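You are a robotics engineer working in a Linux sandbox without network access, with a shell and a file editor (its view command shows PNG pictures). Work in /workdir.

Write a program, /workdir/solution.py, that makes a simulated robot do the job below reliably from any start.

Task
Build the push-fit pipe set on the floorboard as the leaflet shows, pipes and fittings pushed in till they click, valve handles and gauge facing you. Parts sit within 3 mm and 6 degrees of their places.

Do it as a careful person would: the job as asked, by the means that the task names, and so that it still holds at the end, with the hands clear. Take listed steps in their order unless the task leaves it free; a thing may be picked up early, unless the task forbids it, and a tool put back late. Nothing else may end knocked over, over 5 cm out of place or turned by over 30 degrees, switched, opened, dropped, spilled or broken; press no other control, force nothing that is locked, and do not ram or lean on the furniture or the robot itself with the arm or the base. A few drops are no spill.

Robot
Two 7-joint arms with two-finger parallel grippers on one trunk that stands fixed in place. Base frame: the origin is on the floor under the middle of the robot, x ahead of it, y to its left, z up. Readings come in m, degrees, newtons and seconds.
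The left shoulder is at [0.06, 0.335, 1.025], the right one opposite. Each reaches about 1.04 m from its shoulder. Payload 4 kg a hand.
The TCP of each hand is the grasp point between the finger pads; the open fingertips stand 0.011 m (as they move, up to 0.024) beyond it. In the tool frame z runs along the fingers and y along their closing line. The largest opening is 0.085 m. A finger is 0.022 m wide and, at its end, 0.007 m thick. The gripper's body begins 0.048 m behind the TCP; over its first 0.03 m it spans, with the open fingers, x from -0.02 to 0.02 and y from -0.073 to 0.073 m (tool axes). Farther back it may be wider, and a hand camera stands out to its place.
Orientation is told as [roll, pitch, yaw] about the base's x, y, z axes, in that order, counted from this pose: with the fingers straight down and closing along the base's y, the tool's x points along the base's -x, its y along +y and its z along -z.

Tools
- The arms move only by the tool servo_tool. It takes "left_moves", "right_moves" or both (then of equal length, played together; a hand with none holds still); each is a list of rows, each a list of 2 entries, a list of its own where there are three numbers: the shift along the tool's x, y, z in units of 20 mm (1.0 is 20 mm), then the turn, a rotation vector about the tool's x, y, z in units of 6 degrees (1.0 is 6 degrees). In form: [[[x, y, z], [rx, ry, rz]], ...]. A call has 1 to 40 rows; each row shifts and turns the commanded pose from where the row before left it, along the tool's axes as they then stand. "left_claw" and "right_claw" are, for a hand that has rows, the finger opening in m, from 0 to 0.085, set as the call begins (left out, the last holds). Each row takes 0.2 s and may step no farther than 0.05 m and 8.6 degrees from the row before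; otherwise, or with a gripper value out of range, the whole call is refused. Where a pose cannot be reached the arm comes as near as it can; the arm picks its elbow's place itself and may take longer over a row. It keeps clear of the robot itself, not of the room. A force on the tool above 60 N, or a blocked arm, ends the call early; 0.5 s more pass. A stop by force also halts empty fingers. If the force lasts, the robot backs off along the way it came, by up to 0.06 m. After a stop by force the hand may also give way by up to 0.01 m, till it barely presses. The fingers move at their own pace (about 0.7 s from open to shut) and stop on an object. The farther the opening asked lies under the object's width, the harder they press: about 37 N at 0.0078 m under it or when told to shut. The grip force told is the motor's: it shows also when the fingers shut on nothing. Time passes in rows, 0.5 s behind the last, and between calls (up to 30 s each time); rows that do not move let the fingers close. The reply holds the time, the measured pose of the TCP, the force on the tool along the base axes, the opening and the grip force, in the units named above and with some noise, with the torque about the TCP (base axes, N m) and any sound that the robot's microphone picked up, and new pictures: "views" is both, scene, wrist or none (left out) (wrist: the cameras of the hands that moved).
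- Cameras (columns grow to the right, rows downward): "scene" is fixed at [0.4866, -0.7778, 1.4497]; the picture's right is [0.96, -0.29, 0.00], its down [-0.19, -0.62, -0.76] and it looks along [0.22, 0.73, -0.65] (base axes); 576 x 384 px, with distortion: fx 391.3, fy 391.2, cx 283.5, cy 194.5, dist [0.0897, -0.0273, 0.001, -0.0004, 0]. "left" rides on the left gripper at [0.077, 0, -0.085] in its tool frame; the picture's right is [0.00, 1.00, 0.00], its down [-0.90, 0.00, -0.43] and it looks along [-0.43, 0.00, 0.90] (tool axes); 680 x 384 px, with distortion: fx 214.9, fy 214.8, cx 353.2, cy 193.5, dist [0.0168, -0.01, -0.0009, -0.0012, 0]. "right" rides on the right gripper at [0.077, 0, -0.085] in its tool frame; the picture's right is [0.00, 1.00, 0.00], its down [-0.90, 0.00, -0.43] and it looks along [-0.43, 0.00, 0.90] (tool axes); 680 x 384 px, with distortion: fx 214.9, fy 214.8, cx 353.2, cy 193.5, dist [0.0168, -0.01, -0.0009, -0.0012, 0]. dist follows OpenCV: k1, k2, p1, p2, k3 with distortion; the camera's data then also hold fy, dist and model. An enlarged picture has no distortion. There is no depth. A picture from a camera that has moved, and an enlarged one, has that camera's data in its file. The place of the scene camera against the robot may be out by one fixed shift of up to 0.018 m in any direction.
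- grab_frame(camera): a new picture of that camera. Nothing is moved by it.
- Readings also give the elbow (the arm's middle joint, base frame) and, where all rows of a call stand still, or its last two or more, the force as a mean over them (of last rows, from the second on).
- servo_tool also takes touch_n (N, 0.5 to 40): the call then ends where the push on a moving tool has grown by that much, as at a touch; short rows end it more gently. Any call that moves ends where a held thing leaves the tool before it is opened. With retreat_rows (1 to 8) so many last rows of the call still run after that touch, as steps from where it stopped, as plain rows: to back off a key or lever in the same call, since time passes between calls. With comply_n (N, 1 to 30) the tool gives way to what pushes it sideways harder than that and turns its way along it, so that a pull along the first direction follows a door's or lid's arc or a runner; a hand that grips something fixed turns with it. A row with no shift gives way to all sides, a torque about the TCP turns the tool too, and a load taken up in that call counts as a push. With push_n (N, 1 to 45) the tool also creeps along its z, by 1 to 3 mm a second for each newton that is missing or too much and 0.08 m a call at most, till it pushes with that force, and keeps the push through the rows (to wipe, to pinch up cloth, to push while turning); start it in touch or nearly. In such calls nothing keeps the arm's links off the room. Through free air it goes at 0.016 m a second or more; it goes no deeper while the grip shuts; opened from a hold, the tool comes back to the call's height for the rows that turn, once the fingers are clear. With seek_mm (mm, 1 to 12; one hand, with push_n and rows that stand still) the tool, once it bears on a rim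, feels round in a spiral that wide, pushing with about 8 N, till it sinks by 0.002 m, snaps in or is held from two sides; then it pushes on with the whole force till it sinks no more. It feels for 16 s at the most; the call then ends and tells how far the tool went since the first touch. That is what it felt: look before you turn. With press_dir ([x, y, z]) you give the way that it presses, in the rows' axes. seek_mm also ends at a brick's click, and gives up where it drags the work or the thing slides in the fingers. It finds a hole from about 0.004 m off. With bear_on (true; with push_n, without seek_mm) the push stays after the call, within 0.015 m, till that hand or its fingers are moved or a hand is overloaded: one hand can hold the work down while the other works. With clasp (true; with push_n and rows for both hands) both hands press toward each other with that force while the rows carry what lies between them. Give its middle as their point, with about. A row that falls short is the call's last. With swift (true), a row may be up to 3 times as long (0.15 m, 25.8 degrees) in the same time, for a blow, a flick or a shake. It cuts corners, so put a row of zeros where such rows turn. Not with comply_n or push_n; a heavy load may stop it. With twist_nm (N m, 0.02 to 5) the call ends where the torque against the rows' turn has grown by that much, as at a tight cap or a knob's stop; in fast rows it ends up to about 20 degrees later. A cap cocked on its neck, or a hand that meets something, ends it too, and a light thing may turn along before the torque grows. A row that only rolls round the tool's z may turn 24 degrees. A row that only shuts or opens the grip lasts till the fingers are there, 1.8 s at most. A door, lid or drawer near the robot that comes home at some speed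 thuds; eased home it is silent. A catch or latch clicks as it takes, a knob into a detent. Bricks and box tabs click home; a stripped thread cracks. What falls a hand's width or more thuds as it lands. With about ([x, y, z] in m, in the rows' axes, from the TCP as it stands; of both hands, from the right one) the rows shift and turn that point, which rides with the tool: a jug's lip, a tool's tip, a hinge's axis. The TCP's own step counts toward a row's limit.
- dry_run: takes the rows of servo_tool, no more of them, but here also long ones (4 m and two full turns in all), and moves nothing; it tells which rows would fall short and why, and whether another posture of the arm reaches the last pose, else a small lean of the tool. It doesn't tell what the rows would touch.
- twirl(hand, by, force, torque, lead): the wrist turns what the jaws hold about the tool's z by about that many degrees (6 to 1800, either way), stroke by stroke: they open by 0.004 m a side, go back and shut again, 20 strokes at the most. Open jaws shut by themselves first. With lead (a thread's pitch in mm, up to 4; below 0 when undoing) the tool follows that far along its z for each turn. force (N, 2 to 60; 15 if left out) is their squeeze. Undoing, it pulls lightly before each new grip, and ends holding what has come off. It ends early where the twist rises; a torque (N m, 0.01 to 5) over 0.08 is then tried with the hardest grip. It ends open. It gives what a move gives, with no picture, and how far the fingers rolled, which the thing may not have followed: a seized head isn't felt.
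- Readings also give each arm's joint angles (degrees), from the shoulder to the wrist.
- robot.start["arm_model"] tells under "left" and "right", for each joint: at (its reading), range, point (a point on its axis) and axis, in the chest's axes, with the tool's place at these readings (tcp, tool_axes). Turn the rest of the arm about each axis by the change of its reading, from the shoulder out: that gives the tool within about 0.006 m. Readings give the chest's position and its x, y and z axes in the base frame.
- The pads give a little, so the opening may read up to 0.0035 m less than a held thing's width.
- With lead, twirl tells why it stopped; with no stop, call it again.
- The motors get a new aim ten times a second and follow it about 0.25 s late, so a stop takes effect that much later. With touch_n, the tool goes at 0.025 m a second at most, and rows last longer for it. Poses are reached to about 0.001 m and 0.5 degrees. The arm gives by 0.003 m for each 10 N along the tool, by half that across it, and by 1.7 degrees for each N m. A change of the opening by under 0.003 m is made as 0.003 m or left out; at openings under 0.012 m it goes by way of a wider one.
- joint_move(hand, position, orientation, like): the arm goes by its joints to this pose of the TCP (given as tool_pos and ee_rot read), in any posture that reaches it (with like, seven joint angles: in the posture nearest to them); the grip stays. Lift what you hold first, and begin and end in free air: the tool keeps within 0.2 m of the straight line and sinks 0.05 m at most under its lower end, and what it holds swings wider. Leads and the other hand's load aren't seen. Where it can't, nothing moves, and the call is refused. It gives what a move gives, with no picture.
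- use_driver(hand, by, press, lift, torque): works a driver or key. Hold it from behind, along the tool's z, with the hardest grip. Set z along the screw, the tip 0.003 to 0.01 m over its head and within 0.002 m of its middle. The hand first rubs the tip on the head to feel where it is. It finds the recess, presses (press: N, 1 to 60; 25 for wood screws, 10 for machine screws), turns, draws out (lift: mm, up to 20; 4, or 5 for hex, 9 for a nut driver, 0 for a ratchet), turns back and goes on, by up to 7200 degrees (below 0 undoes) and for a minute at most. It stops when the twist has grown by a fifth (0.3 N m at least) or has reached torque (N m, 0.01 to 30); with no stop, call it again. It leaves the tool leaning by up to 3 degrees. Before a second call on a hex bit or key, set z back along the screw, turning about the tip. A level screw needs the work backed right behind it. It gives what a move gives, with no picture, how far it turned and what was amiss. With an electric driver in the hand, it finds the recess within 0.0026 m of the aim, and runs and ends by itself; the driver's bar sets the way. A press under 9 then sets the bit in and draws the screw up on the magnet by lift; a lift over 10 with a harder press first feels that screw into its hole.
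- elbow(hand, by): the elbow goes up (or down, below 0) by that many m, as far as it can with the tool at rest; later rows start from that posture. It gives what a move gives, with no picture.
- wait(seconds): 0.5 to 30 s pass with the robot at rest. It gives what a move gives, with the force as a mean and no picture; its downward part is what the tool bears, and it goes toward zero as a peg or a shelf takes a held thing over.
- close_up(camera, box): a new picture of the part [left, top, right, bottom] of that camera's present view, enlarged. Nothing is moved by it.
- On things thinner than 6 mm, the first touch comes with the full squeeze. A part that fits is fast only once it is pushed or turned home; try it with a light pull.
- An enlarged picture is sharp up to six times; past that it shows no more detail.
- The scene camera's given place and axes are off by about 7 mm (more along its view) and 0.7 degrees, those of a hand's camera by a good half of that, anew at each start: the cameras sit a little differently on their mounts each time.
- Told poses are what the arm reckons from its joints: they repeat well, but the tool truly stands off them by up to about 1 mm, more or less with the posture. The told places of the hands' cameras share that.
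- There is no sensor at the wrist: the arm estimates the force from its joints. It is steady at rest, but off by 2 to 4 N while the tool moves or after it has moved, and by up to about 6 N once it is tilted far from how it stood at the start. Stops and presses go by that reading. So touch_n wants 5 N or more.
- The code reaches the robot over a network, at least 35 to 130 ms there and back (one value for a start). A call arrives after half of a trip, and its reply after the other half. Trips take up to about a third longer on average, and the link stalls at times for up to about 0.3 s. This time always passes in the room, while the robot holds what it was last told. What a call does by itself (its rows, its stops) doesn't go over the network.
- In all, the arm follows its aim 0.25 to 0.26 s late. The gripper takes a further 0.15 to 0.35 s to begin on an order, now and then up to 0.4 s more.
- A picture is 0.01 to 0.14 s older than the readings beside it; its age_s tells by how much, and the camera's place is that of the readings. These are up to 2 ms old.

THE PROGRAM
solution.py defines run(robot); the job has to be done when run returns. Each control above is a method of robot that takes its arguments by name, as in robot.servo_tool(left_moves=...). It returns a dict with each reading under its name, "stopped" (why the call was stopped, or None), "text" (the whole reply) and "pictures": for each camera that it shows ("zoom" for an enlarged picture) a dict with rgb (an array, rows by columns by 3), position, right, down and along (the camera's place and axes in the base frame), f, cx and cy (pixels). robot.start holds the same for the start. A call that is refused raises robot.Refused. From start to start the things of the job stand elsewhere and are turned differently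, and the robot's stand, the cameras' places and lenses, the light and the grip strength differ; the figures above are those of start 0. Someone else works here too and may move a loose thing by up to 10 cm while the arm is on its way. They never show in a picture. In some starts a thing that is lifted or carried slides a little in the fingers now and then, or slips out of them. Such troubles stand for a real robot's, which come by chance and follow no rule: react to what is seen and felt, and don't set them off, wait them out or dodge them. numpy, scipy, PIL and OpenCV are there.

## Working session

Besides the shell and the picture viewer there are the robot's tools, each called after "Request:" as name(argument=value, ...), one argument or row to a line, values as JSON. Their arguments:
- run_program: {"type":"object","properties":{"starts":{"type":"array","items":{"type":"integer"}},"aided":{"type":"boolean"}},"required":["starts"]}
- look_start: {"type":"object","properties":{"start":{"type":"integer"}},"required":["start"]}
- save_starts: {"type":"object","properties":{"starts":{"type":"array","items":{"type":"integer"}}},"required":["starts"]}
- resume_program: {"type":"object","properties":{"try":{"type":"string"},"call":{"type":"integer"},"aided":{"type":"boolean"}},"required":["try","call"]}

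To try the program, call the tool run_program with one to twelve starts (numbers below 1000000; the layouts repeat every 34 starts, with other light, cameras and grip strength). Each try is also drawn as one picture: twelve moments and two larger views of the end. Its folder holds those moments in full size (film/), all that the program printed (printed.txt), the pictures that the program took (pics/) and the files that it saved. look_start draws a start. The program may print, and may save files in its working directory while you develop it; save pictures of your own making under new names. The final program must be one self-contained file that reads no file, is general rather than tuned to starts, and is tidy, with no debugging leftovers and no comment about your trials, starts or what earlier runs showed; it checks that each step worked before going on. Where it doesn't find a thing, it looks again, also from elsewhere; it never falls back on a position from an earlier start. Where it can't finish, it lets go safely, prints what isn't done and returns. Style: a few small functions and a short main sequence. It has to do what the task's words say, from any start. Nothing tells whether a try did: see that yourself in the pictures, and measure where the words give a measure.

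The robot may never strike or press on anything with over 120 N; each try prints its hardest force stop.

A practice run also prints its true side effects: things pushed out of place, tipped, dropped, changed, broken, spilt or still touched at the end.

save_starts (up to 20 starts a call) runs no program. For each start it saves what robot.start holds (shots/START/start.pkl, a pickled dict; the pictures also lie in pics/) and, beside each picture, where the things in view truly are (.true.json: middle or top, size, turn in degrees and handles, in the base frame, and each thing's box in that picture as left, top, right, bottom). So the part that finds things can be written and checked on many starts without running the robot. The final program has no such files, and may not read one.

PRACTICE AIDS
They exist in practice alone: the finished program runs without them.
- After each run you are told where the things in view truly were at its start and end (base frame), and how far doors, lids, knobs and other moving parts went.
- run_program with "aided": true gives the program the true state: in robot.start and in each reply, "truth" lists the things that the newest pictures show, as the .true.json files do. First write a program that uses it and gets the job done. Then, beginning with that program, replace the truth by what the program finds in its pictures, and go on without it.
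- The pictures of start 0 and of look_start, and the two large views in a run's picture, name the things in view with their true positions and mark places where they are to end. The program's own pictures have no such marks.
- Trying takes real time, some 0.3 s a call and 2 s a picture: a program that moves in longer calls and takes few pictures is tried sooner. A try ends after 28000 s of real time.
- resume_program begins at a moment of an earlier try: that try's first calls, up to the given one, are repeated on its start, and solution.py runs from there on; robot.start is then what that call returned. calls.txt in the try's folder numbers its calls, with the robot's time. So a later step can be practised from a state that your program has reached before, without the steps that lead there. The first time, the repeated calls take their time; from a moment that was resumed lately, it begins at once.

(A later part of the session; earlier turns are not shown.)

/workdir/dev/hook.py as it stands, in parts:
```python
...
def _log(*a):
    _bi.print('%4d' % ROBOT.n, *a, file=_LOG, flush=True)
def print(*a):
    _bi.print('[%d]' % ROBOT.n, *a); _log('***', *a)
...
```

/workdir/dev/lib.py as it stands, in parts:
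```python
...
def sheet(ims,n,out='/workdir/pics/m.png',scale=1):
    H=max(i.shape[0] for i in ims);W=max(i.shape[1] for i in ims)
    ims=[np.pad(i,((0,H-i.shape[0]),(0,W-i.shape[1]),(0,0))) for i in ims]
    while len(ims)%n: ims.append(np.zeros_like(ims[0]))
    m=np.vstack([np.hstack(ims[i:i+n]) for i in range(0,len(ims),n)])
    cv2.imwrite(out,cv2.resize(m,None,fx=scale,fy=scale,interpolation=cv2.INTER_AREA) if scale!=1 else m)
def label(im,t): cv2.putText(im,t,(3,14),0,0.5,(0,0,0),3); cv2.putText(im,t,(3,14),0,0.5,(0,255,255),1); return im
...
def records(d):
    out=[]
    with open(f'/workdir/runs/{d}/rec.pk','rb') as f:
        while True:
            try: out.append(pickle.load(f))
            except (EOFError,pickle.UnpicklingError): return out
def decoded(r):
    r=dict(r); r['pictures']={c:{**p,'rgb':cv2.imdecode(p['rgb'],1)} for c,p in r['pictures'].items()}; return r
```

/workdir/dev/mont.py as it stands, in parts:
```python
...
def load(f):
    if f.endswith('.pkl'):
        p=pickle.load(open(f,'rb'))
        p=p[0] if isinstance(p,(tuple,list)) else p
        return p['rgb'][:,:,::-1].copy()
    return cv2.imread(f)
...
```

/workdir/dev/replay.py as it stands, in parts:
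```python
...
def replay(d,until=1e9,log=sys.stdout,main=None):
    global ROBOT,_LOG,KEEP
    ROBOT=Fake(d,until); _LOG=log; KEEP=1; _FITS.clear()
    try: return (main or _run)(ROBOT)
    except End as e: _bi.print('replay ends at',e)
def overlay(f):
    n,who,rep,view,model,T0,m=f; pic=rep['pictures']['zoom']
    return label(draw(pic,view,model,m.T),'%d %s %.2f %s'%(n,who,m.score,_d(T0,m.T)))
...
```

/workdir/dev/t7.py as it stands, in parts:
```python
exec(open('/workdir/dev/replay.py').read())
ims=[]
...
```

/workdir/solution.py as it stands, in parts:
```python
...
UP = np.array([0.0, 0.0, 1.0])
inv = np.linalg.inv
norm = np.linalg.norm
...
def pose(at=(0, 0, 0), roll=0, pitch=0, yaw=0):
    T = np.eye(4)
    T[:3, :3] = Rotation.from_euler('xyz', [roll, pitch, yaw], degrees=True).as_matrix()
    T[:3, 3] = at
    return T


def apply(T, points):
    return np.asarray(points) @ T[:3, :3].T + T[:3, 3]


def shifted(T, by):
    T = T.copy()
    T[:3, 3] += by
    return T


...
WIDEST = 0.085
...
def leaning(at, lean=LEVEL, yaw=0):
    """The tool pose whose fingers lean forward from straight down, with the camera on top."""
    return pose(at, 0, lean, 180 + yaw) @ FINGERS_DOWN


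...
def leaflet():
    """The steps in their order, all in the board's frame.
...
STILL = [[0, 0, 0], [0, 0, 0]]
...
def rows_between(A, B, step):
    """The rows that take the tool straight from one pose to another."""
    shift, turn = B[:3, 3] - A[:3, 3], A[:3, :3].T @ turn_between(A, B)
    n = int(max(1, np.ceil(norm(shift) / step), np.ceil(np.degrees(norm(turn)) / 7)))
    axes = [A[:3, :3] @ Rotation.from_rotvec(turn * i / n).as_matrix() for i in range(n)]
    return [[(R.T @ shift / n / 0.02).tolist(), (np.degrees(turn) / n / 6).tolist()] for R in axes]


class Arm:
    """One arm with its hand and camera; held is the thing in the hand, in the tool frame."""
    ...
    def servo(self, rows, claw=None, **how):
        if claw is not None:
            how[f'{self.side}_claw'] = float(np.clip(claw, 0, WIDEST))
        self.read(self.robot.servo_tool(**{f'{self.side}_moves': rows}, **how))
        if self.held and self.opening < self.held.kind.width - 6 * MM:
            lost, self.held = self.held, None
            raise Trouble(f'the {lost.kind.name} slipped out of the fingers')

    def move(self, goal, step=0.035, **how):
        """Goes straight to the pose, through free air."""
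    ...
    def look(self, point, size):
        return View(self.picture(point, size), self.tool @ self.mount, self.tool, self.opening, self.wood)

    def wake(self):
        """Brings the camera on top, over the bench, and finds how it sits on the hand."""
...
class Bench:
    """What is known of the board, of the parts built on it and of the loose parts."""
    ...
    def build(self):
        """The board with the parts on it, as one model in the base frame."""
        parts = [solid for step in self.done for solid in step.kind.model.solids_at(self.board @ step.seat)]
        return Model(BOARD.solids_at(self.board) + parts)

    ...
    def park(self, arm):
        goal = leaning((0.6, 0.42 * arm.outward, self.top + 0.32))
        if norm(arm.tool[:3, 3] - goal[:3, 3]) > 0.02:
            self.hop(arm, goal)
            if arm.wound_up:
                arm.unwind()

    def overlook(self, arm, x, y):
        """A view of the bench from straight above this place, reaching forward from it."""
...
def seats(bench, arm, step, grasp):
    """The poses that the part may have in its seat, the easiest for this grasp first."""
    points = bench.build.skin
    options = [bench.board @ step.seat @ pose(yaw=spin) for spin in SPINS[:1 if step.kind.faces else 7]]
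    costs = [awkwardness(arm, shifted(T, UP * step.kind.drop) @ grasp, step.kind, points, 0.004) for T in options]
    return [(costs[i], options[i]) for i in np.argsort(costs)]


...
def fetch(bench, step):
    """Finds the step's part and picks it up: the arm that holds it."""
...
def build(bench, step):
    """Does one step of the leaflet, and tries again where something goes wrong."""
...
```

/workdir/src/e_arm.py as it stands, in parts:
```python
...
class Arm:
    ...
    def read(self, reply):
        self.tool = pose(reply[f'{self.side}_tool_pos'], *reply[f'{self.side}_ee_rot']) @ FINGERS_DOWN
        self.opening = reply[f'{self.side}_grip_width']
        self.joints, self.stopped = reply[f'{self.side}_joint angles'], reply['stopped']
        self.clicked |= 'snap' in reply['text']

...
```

```bash
cd /workdir && for s in 5 8 16; do echo "== $s"; grep -B9 -A12 '\*\*\* the' runs/021_start$s/log.txt | grep -v '^--$' | cut -c1-170 | head -70; done; python3 - <<'E'
exec(open('/workdir/dev/lib.py').read())
r=records('021_start2')
for n in (423,424,427):
    print(n,r[n][0],r[n][2]['text'][:900]); print(r[n][2].get('truth'))
E
```

```text
== 5
 259    feel short 0.8  F[0.5 0.6 0.5] 
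 260    fingers 21.3
 265    inspect  0.81 d[-0.5 -0.   0.3] r[-0.   1.1  0. ]
 266    aim      0.93 d[0.2 0.6 0.2] r[0. 0. 0.]
 269    feel short 0.5  F[-2.5  1.6 -0.3] foot[704.9 -72.8 856.9]
 270    fingers 34.8
 272    verify   1.00 d[-0.4  0.4  0.7] r[-0.   0.2 -0. ]
 276 thin insert at [ 962. -167.  747.] score 0.53 tilt 0: right cost 5.0 lean 55 yaw 30
 279    fetch    0.13 d[ 1.9 -3.1  0.1] r[-0.  -0.1  0. ]
 279 *** the thin insert is not where it was
 285 thin insert at [642. 267. 747.] score 0.99 tilt 0: left cost 1.1 lean 45 yaw 0
 287    fetch    0.97 d[-0.3  0.2  0.6] r[-0.  -0.1 -0. ]
 289    feel short 1.2  F[ 0.1  0.  -0.8] 
 290    fingers 14.3
 295    inspect  0.72 d[ 0.7 -0.   0.1] r[ 0.  -0.9  0. ]
 296    aim      0.94 d[0.5 0.5 0.1] r[-0.  0. -0.]
 299    feel short 0.8  F[-0.2  0.1 -0.3] foot[ 705.1 -148.9  833. ]
 300    fingers 27.5
 302    verify   0.99 d[-0.6  0.1  0.5] r[-0.  -0.1 -0. ]
 306 stop end at [ 686. -329.  739.] score 0.84 tilt 1: right cost 0.4 lean 35 yaw -0
 309    fetch    0.83 d[-0.7  0.5  1. ] r[-0.1  0.4  0. ]
 311    feel short 1.2  F[ 2.8  0.4 -0.6] 
 393    fingers 48.1
 395    verify   0.89 d[-0.3 -0.6  0.7] r[-0.1  0.2 -0.3]
 399 gauge loop at [ 825. -330.  745.] score 0.79 tilt 0: right cost 0.4 lean 35 yaw -0
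 401    fetch    0.82 d[-0.1  0.3  0.8] r[0.  0.  0.3]
 403    feel short 0.8  F[ 0.3 -0.1 -0.3] 
 404    fingers 42.9
 409    inspect  0.84 d[-3.2 -0.   1.5] r[-0.   1.7 -0.1]
 410    aim      0.83 d[-0.4  0.2  0.6] r[-0. -0.  0.]
 413    feel short 25.0 touch F[ 1.5  0.9 -3.3] foot[705.2 -30.4 927.6]
 413 *** the gauge loop did not go in
 417    inspect  0.84 d[ 0.  -0.1  0.1] r[-0.  0.  0.]
 418    aim      0.84 d[-0.6  0.2  0.6] r[-0. -0.  0.]
 421    feel short 5.2  F[-0.2 -0.1  3.2] foot[704.3 -30.7 907.8]
 422    press 26 clicks 1 F[-2.4 -1.2 22.9] foot[711.1 -30.4 905.8] 
 423    press 1 clicks 1 F[1.9 2.8 0.5] foot[707.8 -31.1 905.8] 
 424    fingers 56.7
 426    verify   0.85 d[0.2 0.1 0.5] r[ 0.2 -0.2 -0.2]
 428 *** cpu 68 s
== 8
 359    fingers 48.3
 361    verify   0.87 d[-0.1 -0.3  1.7] r[ 0.1 -0.2  0.2]
 365 blue valve at [ 731. -249.  741.] score 0.79 tilt 1: right cost 0.5 lean 25 yaw 2
 368    fetch    0.78 d[-2.5 -0.3  0.9] r[0. 1. 0.]
 370    feel short 0.5  F[-0.7  0.9 -0.5] 
 371    fingers 34.7
 376    inspect  0.66 d[-0.5  0.   0.1] r[ 0.   0.5 -0.2]
 377    aim      0.93 d[-0.5 -0.9  0.3] r[-0. -0. -0.]
 380    feel short 27.1 touch F[-1.3  0.7  1.7] foot[706.4 -72.2 880.4]
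 380 *** the blue valve did not go in
 384    inspect  0.64 d[-0.  -0.1 -0. ] r[-0.1  0.  -0.1]
 385    aim      0.88 d[ 0.2 -1.   0.3] r[-0. -0. -0.]
 388    feel short 27.7 touch F[-1.1 -0.4  1. ] foot[706.9 -72.6 881. ]
 388 *** the blue valve did not go in
 392    inspect  0.64 d[-0.   0.1  0. ] r[0.1 0.  0. ]
 393    aim      0.90 d[-0.1 -1.2  0.3] r[-0. -0. -0.]
 396    feel short 23.1 touch F[-4.5 -0.5  0.9] foot[704.4 -72.5 876.4]
 396 *** the blue valve did not go in
 400    inspect  0.64 d[-0.1  0.  -0. ] r[0.  0.1 0.1]
 401    aim      0.92 d[-0.3 -0.9  0.3] r[-0. -0. -0.]
 404    feel short 5.4 touch F[-3.7 -0.7  1.3] foot[703.4 -72.1 858.4]
 405    press 26 clicks 1 F[-3.2 -1.8 24.1] foot[704.7 -71.9 856.9] 
 406    press 1 clicks 1 F[2.9 1.7 2. ] foot[704.3 -72.  856.9] 
 407    fingers 48.3
 409    verify   0.87 d[-0.  -0.1  1.4] r[ 0.2 -0.2 -0.2]
 413 gauge loop at [ 828. -330.  746.] score 0.74 tilt 1: right cost 0.4 lean 35 yaw 0
 415    fetch    0.80 d[-0.9  0.2  1.9] r[ 0.1 -0.  -0.1]
 417    feel short 0.8  F[-2.9 -1.   0.7] 
 418    fingers 42.9
 423    inspect  0.82 d[-0.   0.   1.8] r[ 0. -0. -0.]
== 16
 380    feel short 3.2  F[1.3 0.2 4.3] foot[704.8 -72.9 856.3]
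 381    press 26 clicks 1 F[-0.7 -1.2 24.7] foot[708.6 -72.1 855.1] 
 382    press 1 clicks 1 F[4.4 1.  1.3] foot[705.2 -72.5 855.1] 
 383    fingers 48.1
 385    verify   0.87 d[ 0.5  0.3 -0.6] r[ 0.  -0.  -0.1]
 389 gauge loop at [ 826. -330.  746.] score 0.82 tilt 0: right cost 0.4 lean 35 yaw -0
 391    fetch    0.88 d[-0.7  0.1  0.4] r[-0.1  0.2  0.1]
 393    feel short 1.1  F[ 1.2 -0.5  0.6] 
 394    fingers 42.9
 395 *** the gauge loop slipped out of the fingers
 459 *** no gauge loop is to be seen
 523 *** no gauge loop is to be seen
 587 *** no gauge loop is to be seen
 651 *** no gauge loop is to be seen
 715 *** no gauge loop is to be seen
 715 *** the gauge loop could not be fitted
 716 *** cpu 77 s
423 close_up 2.17 times; it has an f, cx and cy of its own
[{'name': 'thin pipe collar', 'centre': [0.705, -0.148, 0.803], 'size': [0.041, 0.041, 0.011], 'yaw': 38.0, 'tilt': 180, 'foot_top_z': [0.798, 0.809]}, {'name': 'thin pipe insert', 'centre': [0.705, -0.148, 0.84], 'size': [0.014, 0.014, 0.028], 'yaw': -90.0, 'tilt': 0, 'foot_top_z': [0.826, 0.855]}, {'name': 'wide pipe collar', 'centre': [0.705, 0.013, 0.803], 'size': [0.048, 0.048, 0.011], 'yaw': -107.0, 'tilt': 0, 'foot_top_z': [0.798, 0.809]}, {'name': 'wide pipe insert', 'centre': [0.705, 0.013, 0.864], 'size': [0.021, 0.021, 0.028], 'yaw': -88.0, 'tilt': 0, 'foot_top_z': [0.85, 0.879]}, {'name': 'wide pipe collar', 'centre': [0.705, -0.072, 0.803], 'size': [0.048, 0.048, 0.011], 'yaw': -88.0, 'tilt': 0, 'foot_top_z': [0.798, 0.809]}, {'name': 'wide pipe insert', 'centre': [0.705, -0.073, 0.864], 'size': [0.021, 0.021, 0.028], 'yaw': -92.0, 'tilt': 0, 'foot_top_z': [0.85, 0.879]}, {'name': 'thin pipe collar', 'centre': [0.705, 0.088, 0.803], 'size': [0.041, 0.041, 0.011], 'yaw': -98.0, 'tilt': 0, 'foot_top_z':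 [0.798, 0.809]}, {'name': 'thin pipe insert', 'centre': [0.705, 0.088, 0.84], 'size': [0.014, 0.014, 0.028], 'yaw': -93.0, 'tilt': 0, 'foot_top_z': [0.826, 0.855]}, {'name': 'thin red pipe', 'centre': [0.705, 0.088, 0.808], 'size': [0.015, 0.015, 0.088], 'yaw': -90.0, 'tilt': 0, 'foot_top_z': [0.764, 0.852]}, {'name': 'push-fit stop end', 'centre': [0.705, -0.148, 0.85], 'size': [0.028, 0.028, 0.031], 'yaw': -89.0, 'tilt': 0, 'foot_top_z': [0.835, 0.866]}, {'name': 'wide red pipe', 'centre': [0.705, 0.013, 0.82], 'size': [0.022, 0.022, 0.112], 'yaw': -90.0, 'tilt': 0, 'foot_top_z': [0.764, 0.876]}, {'name': 'red service valve', 'centre': [0.698, 0.013, 0.891], 'size': [0.035, 0.049, 0.072], 'yaw': -90.0, 'tilt': 0, 'foot_top_z': [0.855, 0.927]}, {'name': 'wide blue pipe', 'centre': [0.705, -0.073, 0.82], 'size': [0.022, 0.022, 0.112], 'yaw': -90.0, 'tilt': 0, 'foot_top_z': [0.764, 0.876]}, {'name': 'blue service valve', 'centre': [0.698, -0.072, 0.891], 'size': [0.035, 0.049, 0.072], 'yaw': -96.0, 'tilt': 0, 'foot_top_z': [0.855, 0.927]}, {'name': 'thin blue pipe', 'centre': [0.705, -0.148, 0.808], 'size': [0.015, 0.015, 0.088], 'yaw': -103.0, 'tilt': 0, 'foot_top_z': [0.764, 0.852]}, {'name': 'push-fit stop end', 'centre': [0.705, 0.088, 0.85], 'size': [0.028, 0.028, 0.031], 'yaw': -61.0, 'tilt': 0, 'foot_top_z': [0.835, 0.866]}]
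424 close_up 4.21 times; it has an f, cx and cy of its own
[{'name': 'thin pipe collar', 'centre': [0.705, -0.148, 0.803], 'size': [0.041, 0.041, 0.011], 'yaw': 38.0, 'tilt': 180, 'foot_top_z': [0.798, 0.809]}, {'name': 'thin pipe insert', 'centre': [0.705, -0.148, 0.84], 'size': [0.014, 0.014, 0.028], 'yaw': -90.0, 'tilt': 0, 'foot_top_z': [0.826, 0.855]}, {'name': 'wide pipe collar', 'centre': [0.705, 0.013, 0.803], 'size': [0.048, 0.048, 0.011], 'yaw': -107.0, 'tilt': 0, 'foot_top_z': [0.798, 0.809]}, {'name': 'wide pipe insert', 'centre': [0.705, 0.013, 0.864], 'size': [0.021, 0.021, 0.028], 'yaw': -88.0, 'tilt': 0, 'foot_top_z': [0.85, 0.879]}, {'name': 'wide pipe collar', 'centre': [0.705, -0.072, 0.803], 'size': [0.048, 0.048, 0.011], 'yaw': -88.0, 'tilt': 0, 'foot_top_z': [0.798, 0.809]}, {'name': 'wide pipe insert', 'centre': [0.705, -0.073, 0.864], 'size': [0.021, 0.021, 0.028], 'yaw': -92.0, 'tilt': 0, 'foot_top_z': [0.85, 0.879]}, {'name': 'thin pipe collar', 'centre': [0.705, 0.088, 0.803], 'size': [0.041, 0.041, 0.011], 'yaw': -98.0, 'tilt': 0, 'foot_top_z': [0.798, 0.809]}, {'name': 'thin pipe insert', 'centre': [0.705, 0.088, 0.84], 'size': [0.014, 0.014, 0.028], 'yaw': -93.0, 'tilt': 0, 'foot_top_z': [0.826, 0.855]}, {'name': 'thin red pipe', 'centre': [0.705, 0.088, 0.808], 'size': [0.015, 0.015, 0.088], 'yaw': -90.0, 'tilt': 0, 'foot_top_z': [0.764, 0.852]}, {'name': 'push-fit stop end', 'centre': [0.705, -0.148, 0.85], 'size': [0.028, 0.028, 0.031], 'yaw': -89.0, 'tilt': 0, 'foot_top_z': [0.835, 0.866]}, {'name': 'wide red pipe', 'centre': [0.705, 0.013, 0.82], 'size': [0.022, 0.022, 0.112], 'yaw': -90.0, 'tilt': 0, 'foot_top_z': [0.764, 0.876]}, {'name': 'red service valve', 'centre': [0.698, 0.013, 0.891], 'size': [0.035, 0.049, 0.072], 'yaw': -90.0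, 'tilt': 0, 'foot_top_z': [0.855, 0.927]}, {'name': 'wide blue pipe', 'centre': [0.705, -0.073, 0.82], 'size': [0.022, 0.022, 0.112], 'yaw': -90.0, 'tilt': 0, 'foot_top_z': [0.764, 0.876]}, {'name': 'blue service valve', 'centre': [0.698, -0.072, 0.891], 'size': [0.035, 0.049, 0.072], 'yaw': -96.0, 'tilt': 0, 'foot_top_z': [0.855, 0.927]}, {'name': 'thin blue pipe', 'centre': [0.705, -0.148, 0.808], 'size': [0.015, 0.015, 0.088], 'yaw': -103.0, 'tilt': 0, 'foot_top_z': [0.764, 0.852]}, {'name': 'push-fit stop end', 'centre': [0.705, 0.088, 0.85], 'size': [0.028, 0.028, 0.031], 'yaw': -61.0, 'tilt': 0, 'foot_top_z': [0.835, 0.866]}]
427 servo_tool clock: 686.7
left_tool_pos: [0.6009, 0.4209, 1.0602]
left_ee_rot: [0.0, 25.2, 179.7]
left_ft_force: [-0.6, -0.2, 0.6]
left_wrist_torque: [0.04, -0.05, 0.03]
left_grip_width: 0.0277
left_finger_force: 0.1
left_joint angles: [-15.9, 16.4, -4.2, 90.0, -5.4, 49.2, 15.1]
left_elbow: [0.172, 0.368, 1.429]
right_tool_pos: [0.7034, -0.0286, 1.0231]
right_ee_rot: [0.0, 35.3, -179.8]
right_ft_force: [-0.3, 1.0, 1.0]
right_wrist_torque: [-0.18, 0.03, 0.04]
right_grip_width: 0.0429
right_finger_force: 33.3
right_joint angles: [46.8, 37.9, 26.8, 70.1, 0.7, 43.5, -29.8]
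right_elbow: [0.243, -0.1441, 1.3551]
right joints allow a turn about the tool's z of: [180.0, -240.0]
chest position: [-0.0, -0.0, 1.0249]
chest axes: [[1.0, 0.0, 0.0], [0.0, 1.0, 0.0], [0.0, 0.0, 1.0]]
stopped in row 4 (right hand): the force on the tool changed by as much as was asked; the commanded pose now lies on the row's line, 
[{'name': 'thin pipe collar', 'centre': [0.705, -0.148, 0.803], 'size': [0.041, 0.041, 0.011], 'yaw': 38.0, 'tilt': 180, 'foot_top_z': [0.798, 0.809]}, {'name': 'thin pipe insert', 'centre': [0.705, -0.148, 0.84], 'size': [0.014, 0.014, 0.028], 'yaw': -90.0, 'tilt': 0, 'foot_top_z': [0.826, 0.855]}, {'name': 'wide pipe collar', 'centre': [0.705, 0.013, 0.803], 'size': [0.048, 0.048, 0.011], 'yaw': -107.0, 'tilt': 0, 'foot_top_z': [0.798, 0.809]}, {'name': 'wide pipe insert', 'centre': [0.705, 0.013, 0.864], 'size': [0.021, 0.021, 0.028], 'yaw': -88.0, 'tilt': 0, 'foot_top_z': [0.85, 0.879]}, {'name': 'wide pipe collar', 'centre': [0.705, -0.072, 0.803], 'size': [0.048, 0.048, 0.011], 'yaw': -88.0, 'tilt': 0, 'foot_top_z': [0.798, 0.809]}, {'name': 'wide pipe insert', 'centre': [0.705, -0.073, 0.864], 'size': [0.021, 0.021, 0.028], 'yaw': -92.0, 'tilt': 0, 'foot_top_z': [0.85, 0.879]}, {'name': 'thin pipe collar', 'centre': [0.705, 0.088, 0.803], 'size': [0.041, 0.041, 0.011], 'yaw': -98.0, 'tilt': 0, 'foot_top_z': [0.798, 0.809]}, {'name': 'thin pipe insert', 'centre': [0.705, 0.088, 0.84], 'size': [0.014, 0.014, 0.028], 'yaw': -93.0, 'tilt': 0, 'foot_top_z': [0.826, 0.855]}, {'name': 'thin red pipe', 'centre': [0.705, 0.088, 0.808], 'size': [0.015, 0.015, 0.088], 'yaw': -90.0, 'tilt': 0, 'foot_top_z': [0.764, 0.852]}, {'name': 'push-fit stop end', 'centre': [0.705, -0.148, 0.85], 'size': [0.028, 0.028, 0.031], 'yaw': -89.0, 'tilt': 0, 'foot_top_z':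 [0.835, 0.866]}, {'name': 'wide red pipe', 'centre': [0.705, 0.013, 0.82], 'size': [0.022, 0.022, 0.112], 'yaw': -90.0, 'tilt': 0, 'foot_top_z': [0.764, 0.876]}, {'name': 'red service valve', 'centre': [0.698, 0.013, 0.891], 'size': [0.035, 0.049, 0.072], 'yaw': -90.0, 'tilt': 0, 'foot_top_z': [0.855, 0.927]}, {'name': 'wide blue pipe', 'centre': [0.705, -0.073, 0.82], 'size': [0.022, 0.022, 0.112], 'yaw': -90.0, 'tilt': 0, 'foot_top_z': [0.764, 0.876]}, {'name': 'blue service valve', 'centre': [0.698, -0.072, 0.891], 'size': [0.035, 0.049, 0.072], 'yaw': -96.0, 'tilt': 0, 'foot_top_z': [0.855, 0.927]}, {'name': 'thin blue pipe', 'centre': [0.705, -0.148, 0.808], 'size': [0.015, 0.015, 0.088], 'yaw': -103.0, 'tilt': 0, 'foot_top_z': [0.764, 0.852]}, {'name': 'push-fit stop end', 'centre': [0.705, 0.088, 0.85], 'size': [0.028, 0.028, 0.031], 'yaw': -61.0, 'tilt': 0, 'foot_top_z': [0.835, 0.866]}]
```

```bash
cd /workdir && cat >> dev/lib.py <<'E'
def tru(r,name):
    return [(t['centre'],t['yaw'],t.get('tilt'),t['foot_top_z']) for t in (r.get('truth') or []) if name in t['name']]
E
python3 - <<'E'
exec(open('/workdir/dev/lib.py').read())
import collections
print(collections.Counter(t['name'] for t in json.load(open('/workdir/shots/0/pics/000_scene.true.json'))['things']))
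for d,ns,name,side in (('021_start2',range(129,137),'thin pipe collar','left'),('021_start16',range(393,402),'loop','right')):
    r=records(d)
    for n in ns:
        x=r[n][2]
        print(n,r[n][0],x.get('clock'),x.get(side+'_tool_pos'),x.get(side+'_grip_width'),[l for l in x['text'].split('\n') if 'heard' in l or 'stopped' in l],tru(x,name))
E
ls runs/021_start16 runs/021_start16/film; tail -5 runs/021_start16/printed.txt
```

```text
Counter({'thin pipe collar': 2, 'thin pipe insert': 2, 'wide pipe collar': 2, 'wide pipe insert': 2, 'push-fit stop end': 2, 'thin red pipe': 1, 'wide red pipe': 1, 'red service valve': 1, 'wide blue pipe': 1, 'blue service valve': 1, 'thin blue pipe': 1})
129 servo_tool 218.1 [0.6948, 0.3504, 0.7662] 0.0571 [] [([0.698, 0.351, 0.745], -57.0, 0, [0.74, 0.751]), ([0.624, -0.37, 0.745], -98.0, 0, [0.74, 0.751])]
130 servo_tool 219.9 [0.6952, 0.3506, 0.7662] 0.0409 [] [([0.699, 0.351, 0.746], -57.0, 0, [0.74, 0.751]), ([0.624, -0.37, 0.745], -98.0, 0, [0.74, 0.751])]
131 servo_tool 221.3 [0.6952, 0.3508, 0.7763] 0.0409 [] [([0.699, 0.351, 0.756], -57.0, 0, [0.75, 0.761]), ([0.624, -0.37, 0.745], -98.0, 0, [0.74, 0.751])]
132 servo_tool 223.9 [0.6947, 0.3515, 0.9218] 0.0409 [] [([0.698, 0.351, 0.901], -57.0, 0, [0.895, 0.906]), ([0.624, -0.37, 0.745], -98.0, 0, [0.74, 0.751])]
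133 servo_tool 224.9 [0.681, 0.2559, 0.923] 0.0257 ['heard: thud', 'stopped in row 4 (left hand): the held thing left the tool; the commanded pose is now the measured one'] [([0.695, 0.375, 0.751], 29.0, 165, [0.739, 0.763]), ([0.624, -0.37, 0.745], -98.0, 0, [0.74, 0.751])]
134 servo_tool 226.5 [0.5866, 0.2551, 0.962] 0.0851 [] [([0.693, 0.381, 0.745], 37.0, 180, [0.74, 0.751]), ([0.624, -0.37, 0.745], -98.0, 0, [0.74, 0.751])]
135 close_up None None None [] [([0.693, 0.381, 0.745], 37.0, 180, [0.74, 0.751]), ([0.624, -0.37, 0.745], -98.0, 0, [0.74, 0.751])]
136 servo_tool 231.1 [0.6007, 0.4199, 1.0598] 0.0851 [] [([0.693, 0.381, 0.745], 37.0, 180, [0.74, 0.751]), ([0.624, -0.37, 0.745], -98.0, 0, [0.74, 0.751])]
393 servo_tool 633.1 [0.8199, -0.3308, 0.8383] 0.0588 [] []
394 servo_tool 634.8 [0.8203, -0.3301, 0.8383] 0.0429 [] []
395 servo_tool 636.6 [0.8203, -0.3301, 0.8629] 0.0229 ['stopped in row 6 (right hand): the held thing left the tool; the commanded pose is now the measured one'] []
396 servo_tool 639.0 [0.727, -0.3251, 0.9582] 0.0853 [] []
397 close_up None None None [] []
398 servo_tool 641.3 [0.5994, -0.4204, 1.06] 0.0853 [] []
399 servo_tool 643.1 [0.5997, -0.42, 1.0598] 0.0853 [] []
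400 close_up None None None [] []
401 servo_tool 645.3 [0.5998, -0.4201, 1.0599] 0.0853 [] []
runs/021_start16:
calls.txt
film
film.png
log.txt
pics
printed.txt
rec.pk
solution.py

runs/021_start16/film:
00_0s.png
01_51s.png
02_97s.png
03_140s.png
04_196s.png
05_277s.png
06_343s.png
07_471s.png
08_648s.png
09_802s.png
10_940s.png
11_1051s.png
[587] no gauge loop is to be seen
[651] no gauge loop is to be seen
[715] no gauge loop is to be seen
[715] the gauge loop could not be fitted
[716] cpu 77 s
```

```bash
cd /workdir && python3 - <<'E'
exec(open('/workdir/dev/lib.py').read())
r=records('021_start16')
ims=[label(decoded(r[n][2])['pictures']['zoom']['rgb'][:384,:680,::-1].copy(),str(n)) for n in (391,397,400)]
ims.append(cv2.imread('/workdir/runs/021_start16/film/09_802s.png')[:384,:680])
sheet(ims,2)
E
```

```text
(no output)
```

View /workdir/pics/m.png

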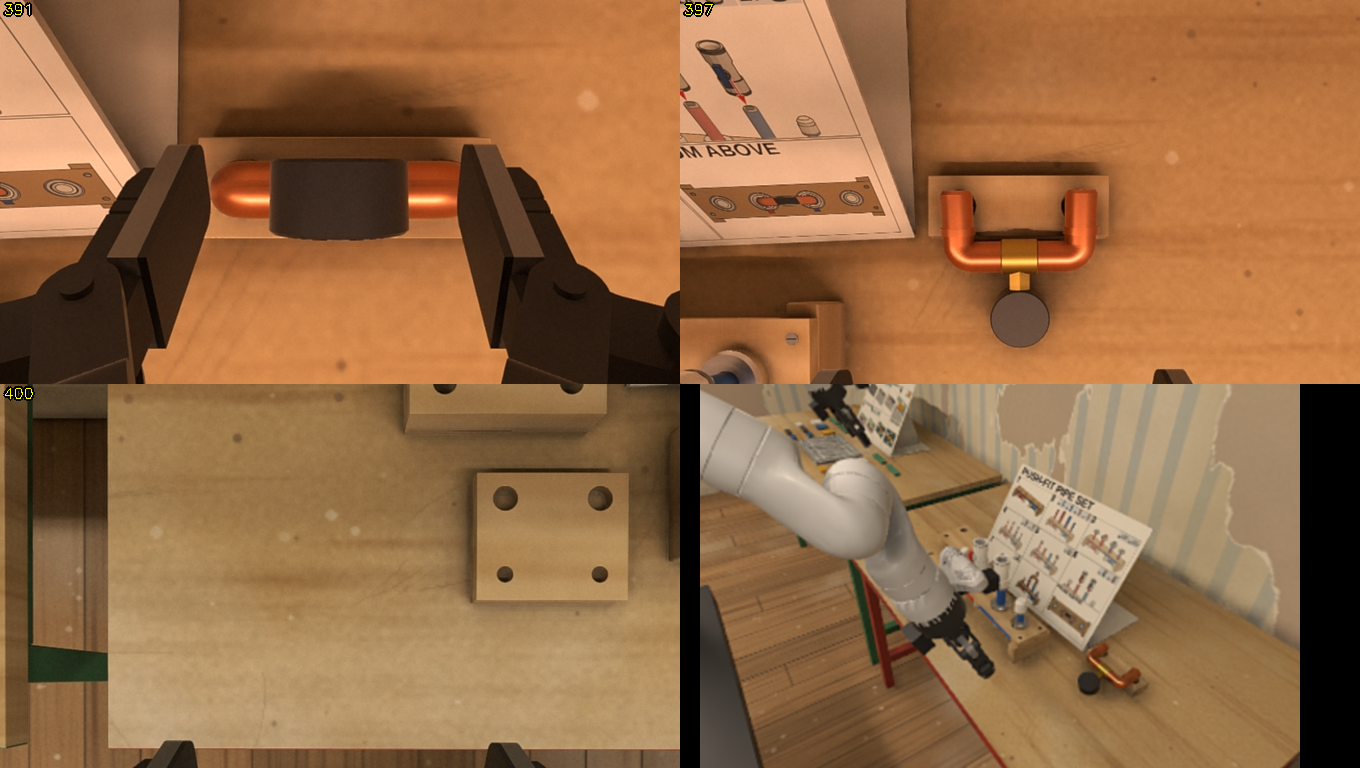

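```bash
cd /workdir && python3 - <<'E'
exec(open('/workdir/dev/lib.py').read())
for d,ns,name,side in (('021_start2',range(386,409),'blue service','right'),('021_start8',range(370,408),'blue service','right'),('021_start16',range(345,362),'red service','right')):
    r=records(d); print(d)
    for n in ns:
        x=r[n][2]
        if r[n][0]!='servo_tool': continue
        k=r[n][1]; 
        if name=='red service': side='left' if 'left_moves' in k else 'right'
        print(n,side[0],{a:b for a,b in k.items() if a in('touch_n','push_n')},x.get(side+'_tool_pos'),x.get(side+'_ee_rot'),x.get(side+'_grip_width'),[l[:14] for l in x['text'].split('\n') if 'heard' in l or 'stopped' in l],tru(x,name))
E
```

```text
021_start2
386 r {'touch_n': 8} [0.7771, -0.1617, 0.8244] [0.2, 25.1, -176.5] 0.0512 [] [([0.772, -0.162, 0.776], -87.0, 0, [0.74, 0.812])]
387 r {} [0.7765, -0.1614, 0.8248] [0.2, 25.1, -176.6] 0.0347 [] [([0.772, -0.162, 0.776], -87.0, 0, [0.74, 0.812])]
388 r {} [0.7763, -0.1613, 0.8345] [0.2, 25.1, -176.6] 0.0347 [] [([0.772, -0.162, 0.786], -87.0, 0, [0.75, 0.822])]
389 r {} [0.7767, -0.1629, 1.0322] [0.2, 25.1, -176.6] 0.0347 [] [([0.772, -0.163, 0.983], -87.0, 0, [0.947, 1.019])]
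390 r {} [0.6574, -0.0721, 1.033] [-0.1, 25.2, 180.0] 0.0347 [] [([0.653, -0.072, 0.984], -90.0, 0, [0.948, 1.02])]
391 r {} [0.6578, -0.0723, 0.983] [0.4, 25.3, -179.9] 0.0347 [] [([0.653, -0.072, 0.934], -95.0, 2, [0.897, 0.97])]
394 r {} [0.7032, -0.0732, 0.9794] [0.1, 25.8, 179.5] 0.0347 [] [([0.699, -0.073, 0.93], -96.0, 2, [0.893, 0.967])]
395 r {} [0.703, -0.0725, 0.9673] [0.6, 26.0, 179.7] 0.0347 [] [([0.699, -0.073, 0.918], -96.0, 2, [0.881, 0.955])]
396 r {'touch_n': 8} [0.7043, -0.0723, 0.9604] [0.3, 26.7, 179.6] 0.0347 ['stopped in row'] [([0.699, -0.072, 0.912], -96.0, 1, [0.875, 0.948])]
397 r {} [0.7032, -0.072, 1.0337] [0.5, 26.5, 179.8] 0.0347 [] [([0.698, -0.072, 0.985], -96.0, 1, [0.948, 1.021])]
398 r {} [0.6586, -0.0732, 1.0324] [0.1, 26.1, 179.5] 0.0347 [] [([0.653, -0.073, 0.984], -96.0, 2, [0.947, 1.021])]
399 r {} [0.6585, -0.0723, 0.9847] [0.6, 26.2, 179.7] 0.0347 [] [([0.653, -0.072, 0.936], -96.0, 2, [0.899, 0.973])]
402 r {} [0.7026, -0.0728, 0.9775] [0.2, 26.8, 179.9] 0.0347 [] [([0.698, -0.073, 0.929], -96.0, 1, [0.893, 0.965])]
403 r {} [0.7024, -0.0725, 0.9674] [0.4, 27.5, 180.0] 0.0347 [] [([0.698, -0.073, 0.919], -96.0, 0, [0.883, 0.955])]
404 r {'touch_n': 8} [0.7032, -0.0725, 0.9409] [0.6, 27.3, -180.0] 0.0347 [] [([0.699, -0.072, 0.892], -96.0, 0, [0.856, 0.928])]
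405 r {'push_n': 26} [0.7054, -0.072, 0.9344] [0.2, 28.5, -179.8] 0.0347 ['heard: snap'] [([0.699, -0.072, 0.891], -96.0, 2, [0.854, 0.928])]
406 r {'push_n': 1} [0.7035, -0.0728, 0.9341] [0.0, 27.5, -179.8] 0.0347 [] [([0.698, -0.072, 0.891], -96.0, 0, [0.855, 0.927])]
407 r {} [0.7024, -0.0738, 0.9315] [0.3, 27.1, 179.8] 0.0488 [] [([0.698, -0.072, 0.891], -96.0, 0, [0.855, 0.927])]
408 r {} [0.7023, -0.0744, 0.9677] [0.3, 27.1, 179.8] 0.0488 [] [([0.698, -0.072, 0.891], -96.0, 0, [0.855, 0.927])]
021_start8
370 r {'touch_n': 8} [0.7267, -0.25, 0.8117] [0.2, 23.6, -178.4] 0.0512 [] [([0.722, -0.25, 0.776], -88.0, 0, [0.74, 0.812])]
371 r {} [0.7269, -0.25, 0.8128] [0.2, 23.5, -178.1] 0.0347 [] [([0.722, -0.25, 0.776], -89.0, 0, [0.74, 0.812])]
372 r {} [0.7274, -0.2499, 0.8224] [0.2, 23.6, -178.1] 0.0347 [] [([0.723, -0.25, 0.786], -89.0, 0, [0.75, 0.822])]
373 r {} [0.7277, -0.2508, 1.0186] [0.2, 23.5, -178.1] 0.0347 [] [([0.724, -0.251, 0.982], -89.0, 0, [0.946, 1.018])]
374 r {} [0.6582, -0.0714, 1.0195] [0.4, 24.9, -179.4] 0.0347 [] [([0.655, -0.072, 0.983], -90.0, 1, [0.946, 1.02])]
375 r {} [0.6583, -0.0715, 0.9695] [0.2, 25.2, -179.5] 0.0347 [] [([0.655, -0.072, 0.933], -90.0, 2, [0.896, 0.97])]
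378 r {} [0.7029, -0.072, 0.9645] [0.2, 25.7, -179.5] 0.0347 [] [([0.7, -0.073, 0.928], -90.0, 2, [0.891, 0.965])]
379 r {} [0.703, -0.0721, 0.9532] [0.2, 25.7, -179.5] 0.0347 [] [([0.7, -0.073, 0.917], -90.0, 2, [0.88, 0.954])]
380 r {'touch_n': 8} [0.7033, -0.0721, 0.9507] [0.3, 25.5, -179.5] 0.0347 ['stopped in row'] [([0.7, -0.073, 0.914], -90.0, 2, [0.877, 0.951])]
381 r {} [0.7026, -0.0721, 1.0191] [0.3, 25.5, -179.4] 0.0347 [] [([0.7, -0.073, 0.983], -90.0, 2, [0.946, 1.019])]
382 r {} [0.6585, -0.0716, 1.0185] [0.3, 25.5, -179.4] 0.0347 [] [([0.656, -0.072, 0.982], -90.0, 2, [0.945, 1.019])]
383 r {} [0.6581, -0.0709, 0.9692] [0.2, 25.5, -179.0] 0.0347 [] [([0.655, -0.071, 0.933], -89.0, 2, [0.896, 0.97])]
386 r {} [0.703, -0.0729, 0.9644] [-0.2, 25.4, -179.6] 0.0347 [] [([0.7, -0.073, 0.928], -90.0, 2, [0.891, 0.965])]
387 r {} [0.7039, -0.0722, 0.9534] [0.4, 25.6, -179.4] 0.0347 [] [([0.701, -0.073, 0.917], -90.0, 2, [0.88, 0.954])]
388 r {'touch_n': 8} [0.7038, -0.0723, 0.9513] [0.4, 25.5, -179.4] 0.0347 ['stopped in row'] [([0.701, -0.073, 0.915], -90.0, 2, [0.878, 0.952])]
389 r {} [0.7034, -0.072, 1.018] [0.4, 25.6, -179.4] 0.0347 [] [([0.701, -0.073, 0.981], -90.0, 2, [0.944, 1.018])]
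390 r {} [0.6583, -0.0719, 1.0184] [0.4, 25.5, -178.9] 0.0347 [] [([0.656, -0.072, 0.982], -89.0, 2, [0.945, 1.019])]
391 r {} [0.6577, -0.0715, 0.9694] [-0.1, 25.5, -179.6] 0.0347 [] [([0.655, -0.072, 0.933], -90.0, 2, [0.896, 0.97])]
394 r {} [0.7033, -0.0719, 0.965] [-0.1, 25.5, -179.5] 0.0347 [] [([0.701, -0.072, 0.928], -90.0, 2, [0.892, 0.965])]
395 r {} [0.7027, -0.0728, 0.9531] [0.4, 25.7, -178.8] 0.0347 [] [([0.7, -0.074, 0.916], -89.0, 2, [0.879, 0.954])]
396 r {'touch_n': 8} [0.7017, -0.0724, 0.9467] [0.3, 25.2, -179.3] 0.0347 ['stopped in row'] [([0.699, -0.073, 0.91], -90.0, 2, [0.873, 0.947])]
397 r {} [0.7027, -0.0726, 1.0178] [0.4, 25.5, -179.3] 0.0347 [] [([0.7, -0.073, 0.981], -90.0, 2, [0.944, 1.018])]
398 r {} [0.6579, -0.072, 1.0188] [0.4, 25.5, -179.3] 0.0347 [] [([0.655, -0.072, 0.982], -90.0, 2, [0.945, 1.019])]
399 r {} [0.6579, -0.0706, 0.9687] [0.2, 25.7, -179.0] 0.0347 [] [([0.655, -0.071, 0.932], -89.0, 2, [0.895, 0.969])]
402 r {} [0.7036, -0.0727, 0.9642] [0.3, 25.9, -179.4] 0.0347 [] [([0.701, -0.073, 0.928], -90.0, 2, [0.891, 0.965])]
403 r {} [0.7025, -0.0722, 0.9537] [0.5, 25.4, -179.3] 0.0347 [] [([0.7, -0.073, 0.917], -90.0, 2, [0.88, 0.954])]
404 r {'touch_n': 8} [0.701, -0.0722, 0.9287] [0.2, 25.0, -179.6] 0.0347 ['stopped in row'] [([0.698, -0.073, 0.892], -90.0, 1, [0.856, 0.929])]
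405 r {'push_n': 26} [0.7015, -0.0722, 0.9272] [0.0, 25.7, -179.7] 0.0347 ['heard: snap'] [([0.698, -0.073, 0.891], -90.0, 0, [0.855, 0.927])]
406 r {'push_n': 1} [0.7011, -0.0724, 0.9272] [-0.1, 25.7, -179.8] 0.0347 [] [([0.698, -0.073, 0.891], -90.0, 0, [0.855, 0.927])]
407 r {} [0.6987, -0.0735, 0.9242] [0.4, 24.8, 179.9] 0.0483 [] [([0.698, -0.073, 0.891], -90.0, 0, [0.855, 0.927])]
021_start16
345 r {} [0.7011, -0.3444, 0.854] [-0.4, 25.1, 157.1] 0.0512 [] [([0.696, -0.342, 0.776], -113.0, 0, [0.74, 0.812])]
346 r {'touch_n': 8} [0.6997, -0.344, 0.8088] [0.2, 25.1, 157.3] 0.0512 [] [([0.696, -0.342, 0.776], -113.0, 0, [0.74, 0.812])]
347 r {} [0.6996, -0.3438, 0.8091] [0.1, 25.1, 157.3] 0.0348 [] [([0.696, -0.343, 0.776], -113.0, 0, [0.74, 0.812])]
348 r {} [0.7001, -0.3436, 0.8189] [0.2, 25.0, 157.3] 0.0348 [] [([0.697, -0.342, 0.786], -113.0, 0, [0.75, 0.822])]
349 r {} [0.7001, -0.3439, 0.968] [0.2, 25.1, 157.3] 0.0348 [] [([0.697, -0.343, 0.935], -113.0, 0, [0.899, 0.971])]
350 r {} [0.6569, 0.0141, 0.9682] [0.1, 25.1, 179.8] 0.0348 [] [([0.654, 0.014, 0.935], -90.0, 0, [0.899, 0.971])]
351 r {} [0.6574, 0.013, 0.9678] [0.5, 24.8, -179.5] 0.0348 [] [([0.654, 0.013, 0.935], -90.0, 1, [0.898, 0.971])]
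354 r {} [0.7015, 0.0132, 0.9628] [0.1, 25.2, 179.8] 0.0348 [] [([0.698, 0.014, 0.93], -96.0, 2, [0.893, 0.967])]
355 r {} [0.7009, 0.0136, 0.9518] [0.1, 25.1, 179.8] 0.0348 [] [([0.697, 0.014, 0.919], -96.0, 2, [0.882, 0.955])]
356 r {'touch_n': 8} [0.7013, 0.0127, 0.9249] [-0.7, 24.9, 180.0] 0.0348 [] [([0.697, 0.014, 0.892], -95.0, 2, [0.855, 0.929])]
357 r {'push_n': 26} [0.7019, 0.0128, 0.9237] [-0.3, 25.4, -179.7] 0.0348 ['heard: snap'] [([0.698, 0.014, 0.891], -95.0, 0, [0.855, 0.927])]
358 r {'push_n': 1} [0.7018, 0.0125, 0.9238] [-0.4, 25.4, -179.7] 0.0348 [] [([0.698, 0.013, 0.891], -95.0, 0, [0.855, 0.927])]
359 r {} [0.702, 0.0127, 0.9236] [-0.3, 25.3, -179.7] 0.0484 [] [([0.698, 0.014, 0.891], -95.0, 0, [0.855, 0.927])]
360 r {} [0.7005, 0.0121, 0.9666] [-0.3, 25.3, -179.7] 0.0484 [] [([0.698, 0.014, 0.891], -95.0, 0, [0.855, 0.927])]
```

```bash
cd /workdir && cat > dev/t8.py <<'E'
exec(open('/workdir/dev/replay.py').read())
import io
out=[]
for d,ns in (('021_start8',(368,376)),('021_start2',(384,392))):
    replay(d,max(ns)+1,log=io.StringIO())
    for f in _FITS:
        if f[0] in ns: out.append(overlay(f)); out.append(f[2]['pictures']['zoom']['rgb'][:384,:680,::-1].copy())
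out=[o[:,130:550] for o in out]
sheet(out,4)
E
python3 dev/t8.py | tail -3
```

```text
replay ends at 378 servo_tool
[133] the thin collar slipped out of the fingers
replay ends at 394 servo_tool
```

View /workdir/pics/m.png

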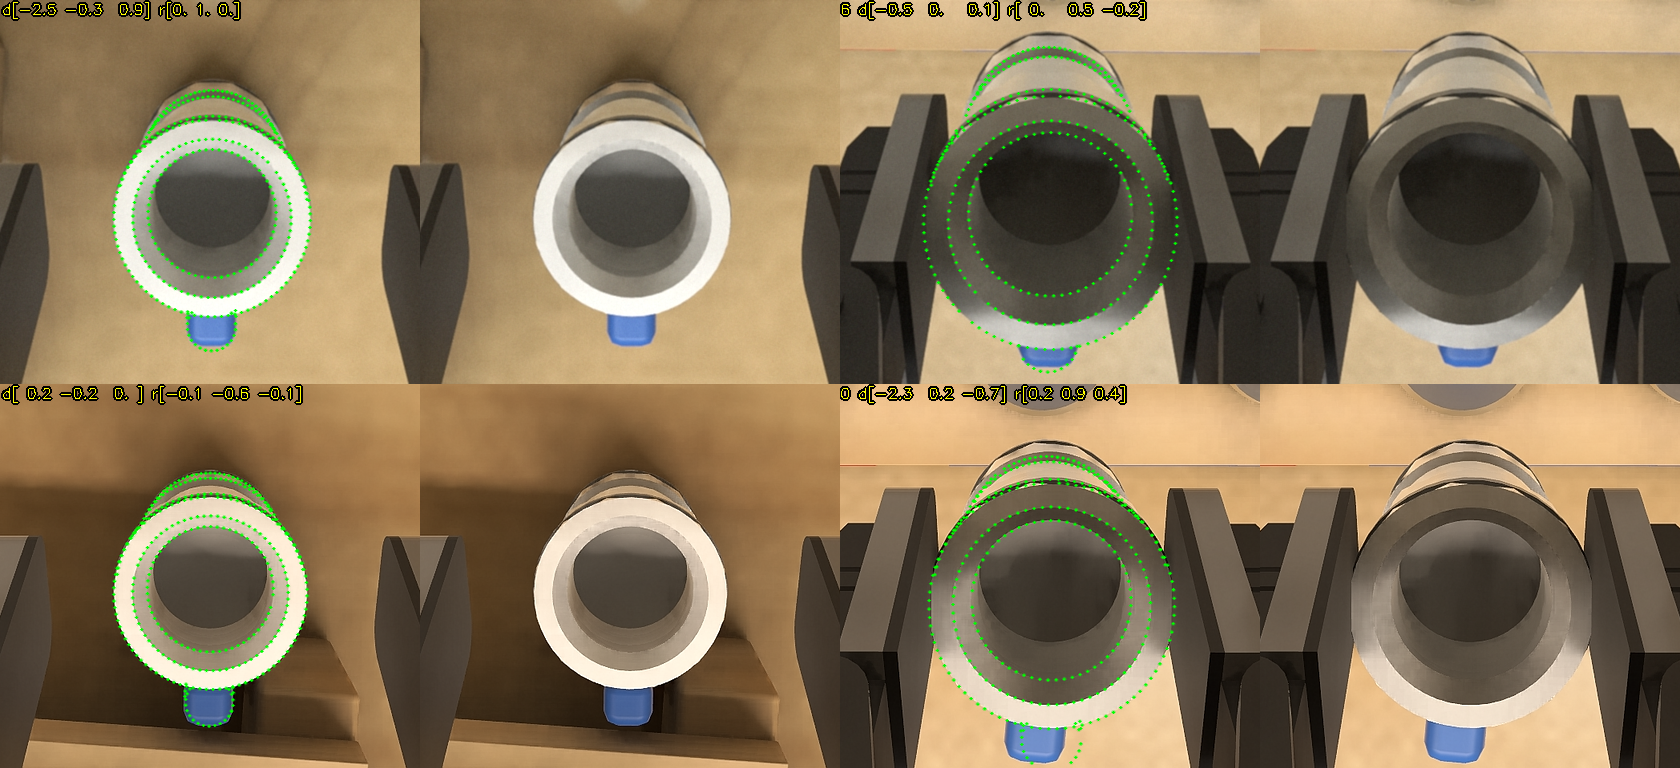

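```bash
cd /workdir && cat > dev/drop1.py <<'E'


def _run(robot):
    import random
    rnd = random.Random(int(abs(robot.start['left_tool_pos'][0] * 1e4 + robot.start['right_tool_pos'][1] * 1e5)))
    arms, steps = [Arm(robot, side) for side in ('left', 'right')], leaflet()
    for arm in arms:
        arm.wake()
    bench = Bench(arms, steps)
    k = rnd.choice([0, 2, 4, 4, 8, 12])
    print('first drop at', k)
    for i, step in enumerate(steps):
        if i < k:
            build(bench, step); continue
        try:
            arm = fetch(bench, step)
        except Trouble as t:
            print(t); continue
        depth = step.mouth - step.seat[2, 3]
        goal = seats(bench, arm, step, inv(arm.held.T))[0][1] @ pose((-0.045, 0, depth + 0.02)) @ inv(arm.held.T)
        f = rnd.choice([rnd.uniform(0, 1), rnd.uniform(0, 2.2)])
        hi = max(goal[2, 3] + 0.04, arm.tool[2, 3] + 0.12)
        up = shifted(arm.tool, UP * (hi - arm.tool[2, 3]) * min(f, 1))
        over = shifted(goal, UP * (hi - goal[2, 3]))
        try:
            arm.move(up)
            rows = rows_between(arm.tool, over, 0.035)
            if f > 1:
                n = max(1, int(len(rows) * min(1, f - 1))); arm.servo(rows[:n])
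        except Trouble as t:
            print(t)
        arm.held = None
        arm.servo([STILL] * 3, claw=WIDEST)
        at = arm.tool[:3, 3].copy()
        _log('DROP', i, step.kind.name, 'f %.2f' % f, np.round(at, 3))
        bench.park(arm)
        robot.grab_frame(camera='scene')
        r = robot.close_up(camera='scene', box=[140, 100, 500, 340])
        names = {'thin red pipe': 'thin red pipe', 'wide red pipe': 'wide red pipe', 'wide blue pipe': 'wide blue pipe', 'thin blue pipe': 'thin blue pipe', 'thin collar': 'thin pipe collar', 'wide collar': 'wide pipe collar',
                 'thin insert': 'thin pipe insert', 'wide insert': 'wide pipe insert', 'stop end': 'push-fit stop end', 'red valve': 'red service valve', 'blue valve': 'blue service valve', 'gauge loop': 'copper test loop'}
        c = [t for t in robot.grab_frame(camera='scene')['truth'] if t['name'] == names[step.kind.name]]
        if c:
            t = min(c, key=lambda t: norm(np.array(t['centre'][:2]) - at[:2])); at = np.array(t['centre'])
            _log('LANDS', t['centre'], t['yaw'], t['tilt'], t['foot_top_z'])
        else:
            _log('LANDS unknown'); at[2] = bench.top
        if at[2] < 0.7: continue
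        try:
            bench.overlook(arm, min(at[0] - 0.06, 0.765), at[1])
            arm.look(at, 0.14)
            for dy in (-0.08, 0.08):
                tool = leaning((0, 0, 0), 40)
                arm.move(shifted(tool, (min(at[0] - 0.08, 0.75), at[1] + dy, bench.top + 0.3) - apply(tool, arm.mount[:3, 3])))
                arm.look(at, 0.14)
        except Trouble as t:
            print(t)
        bench.loose = [t for t in bench.loose if norm(t.T[:2, 3] - at[:2]) > 0.005]
    for arm in arms:
        bench.park(arm)
E
cat src/*.py dev/hook.py dev/drop1.py > solution.py && python3 -c "import ast;ast.parse(open('/workdir/solution.py').read())"
```

```text
(no output)
```

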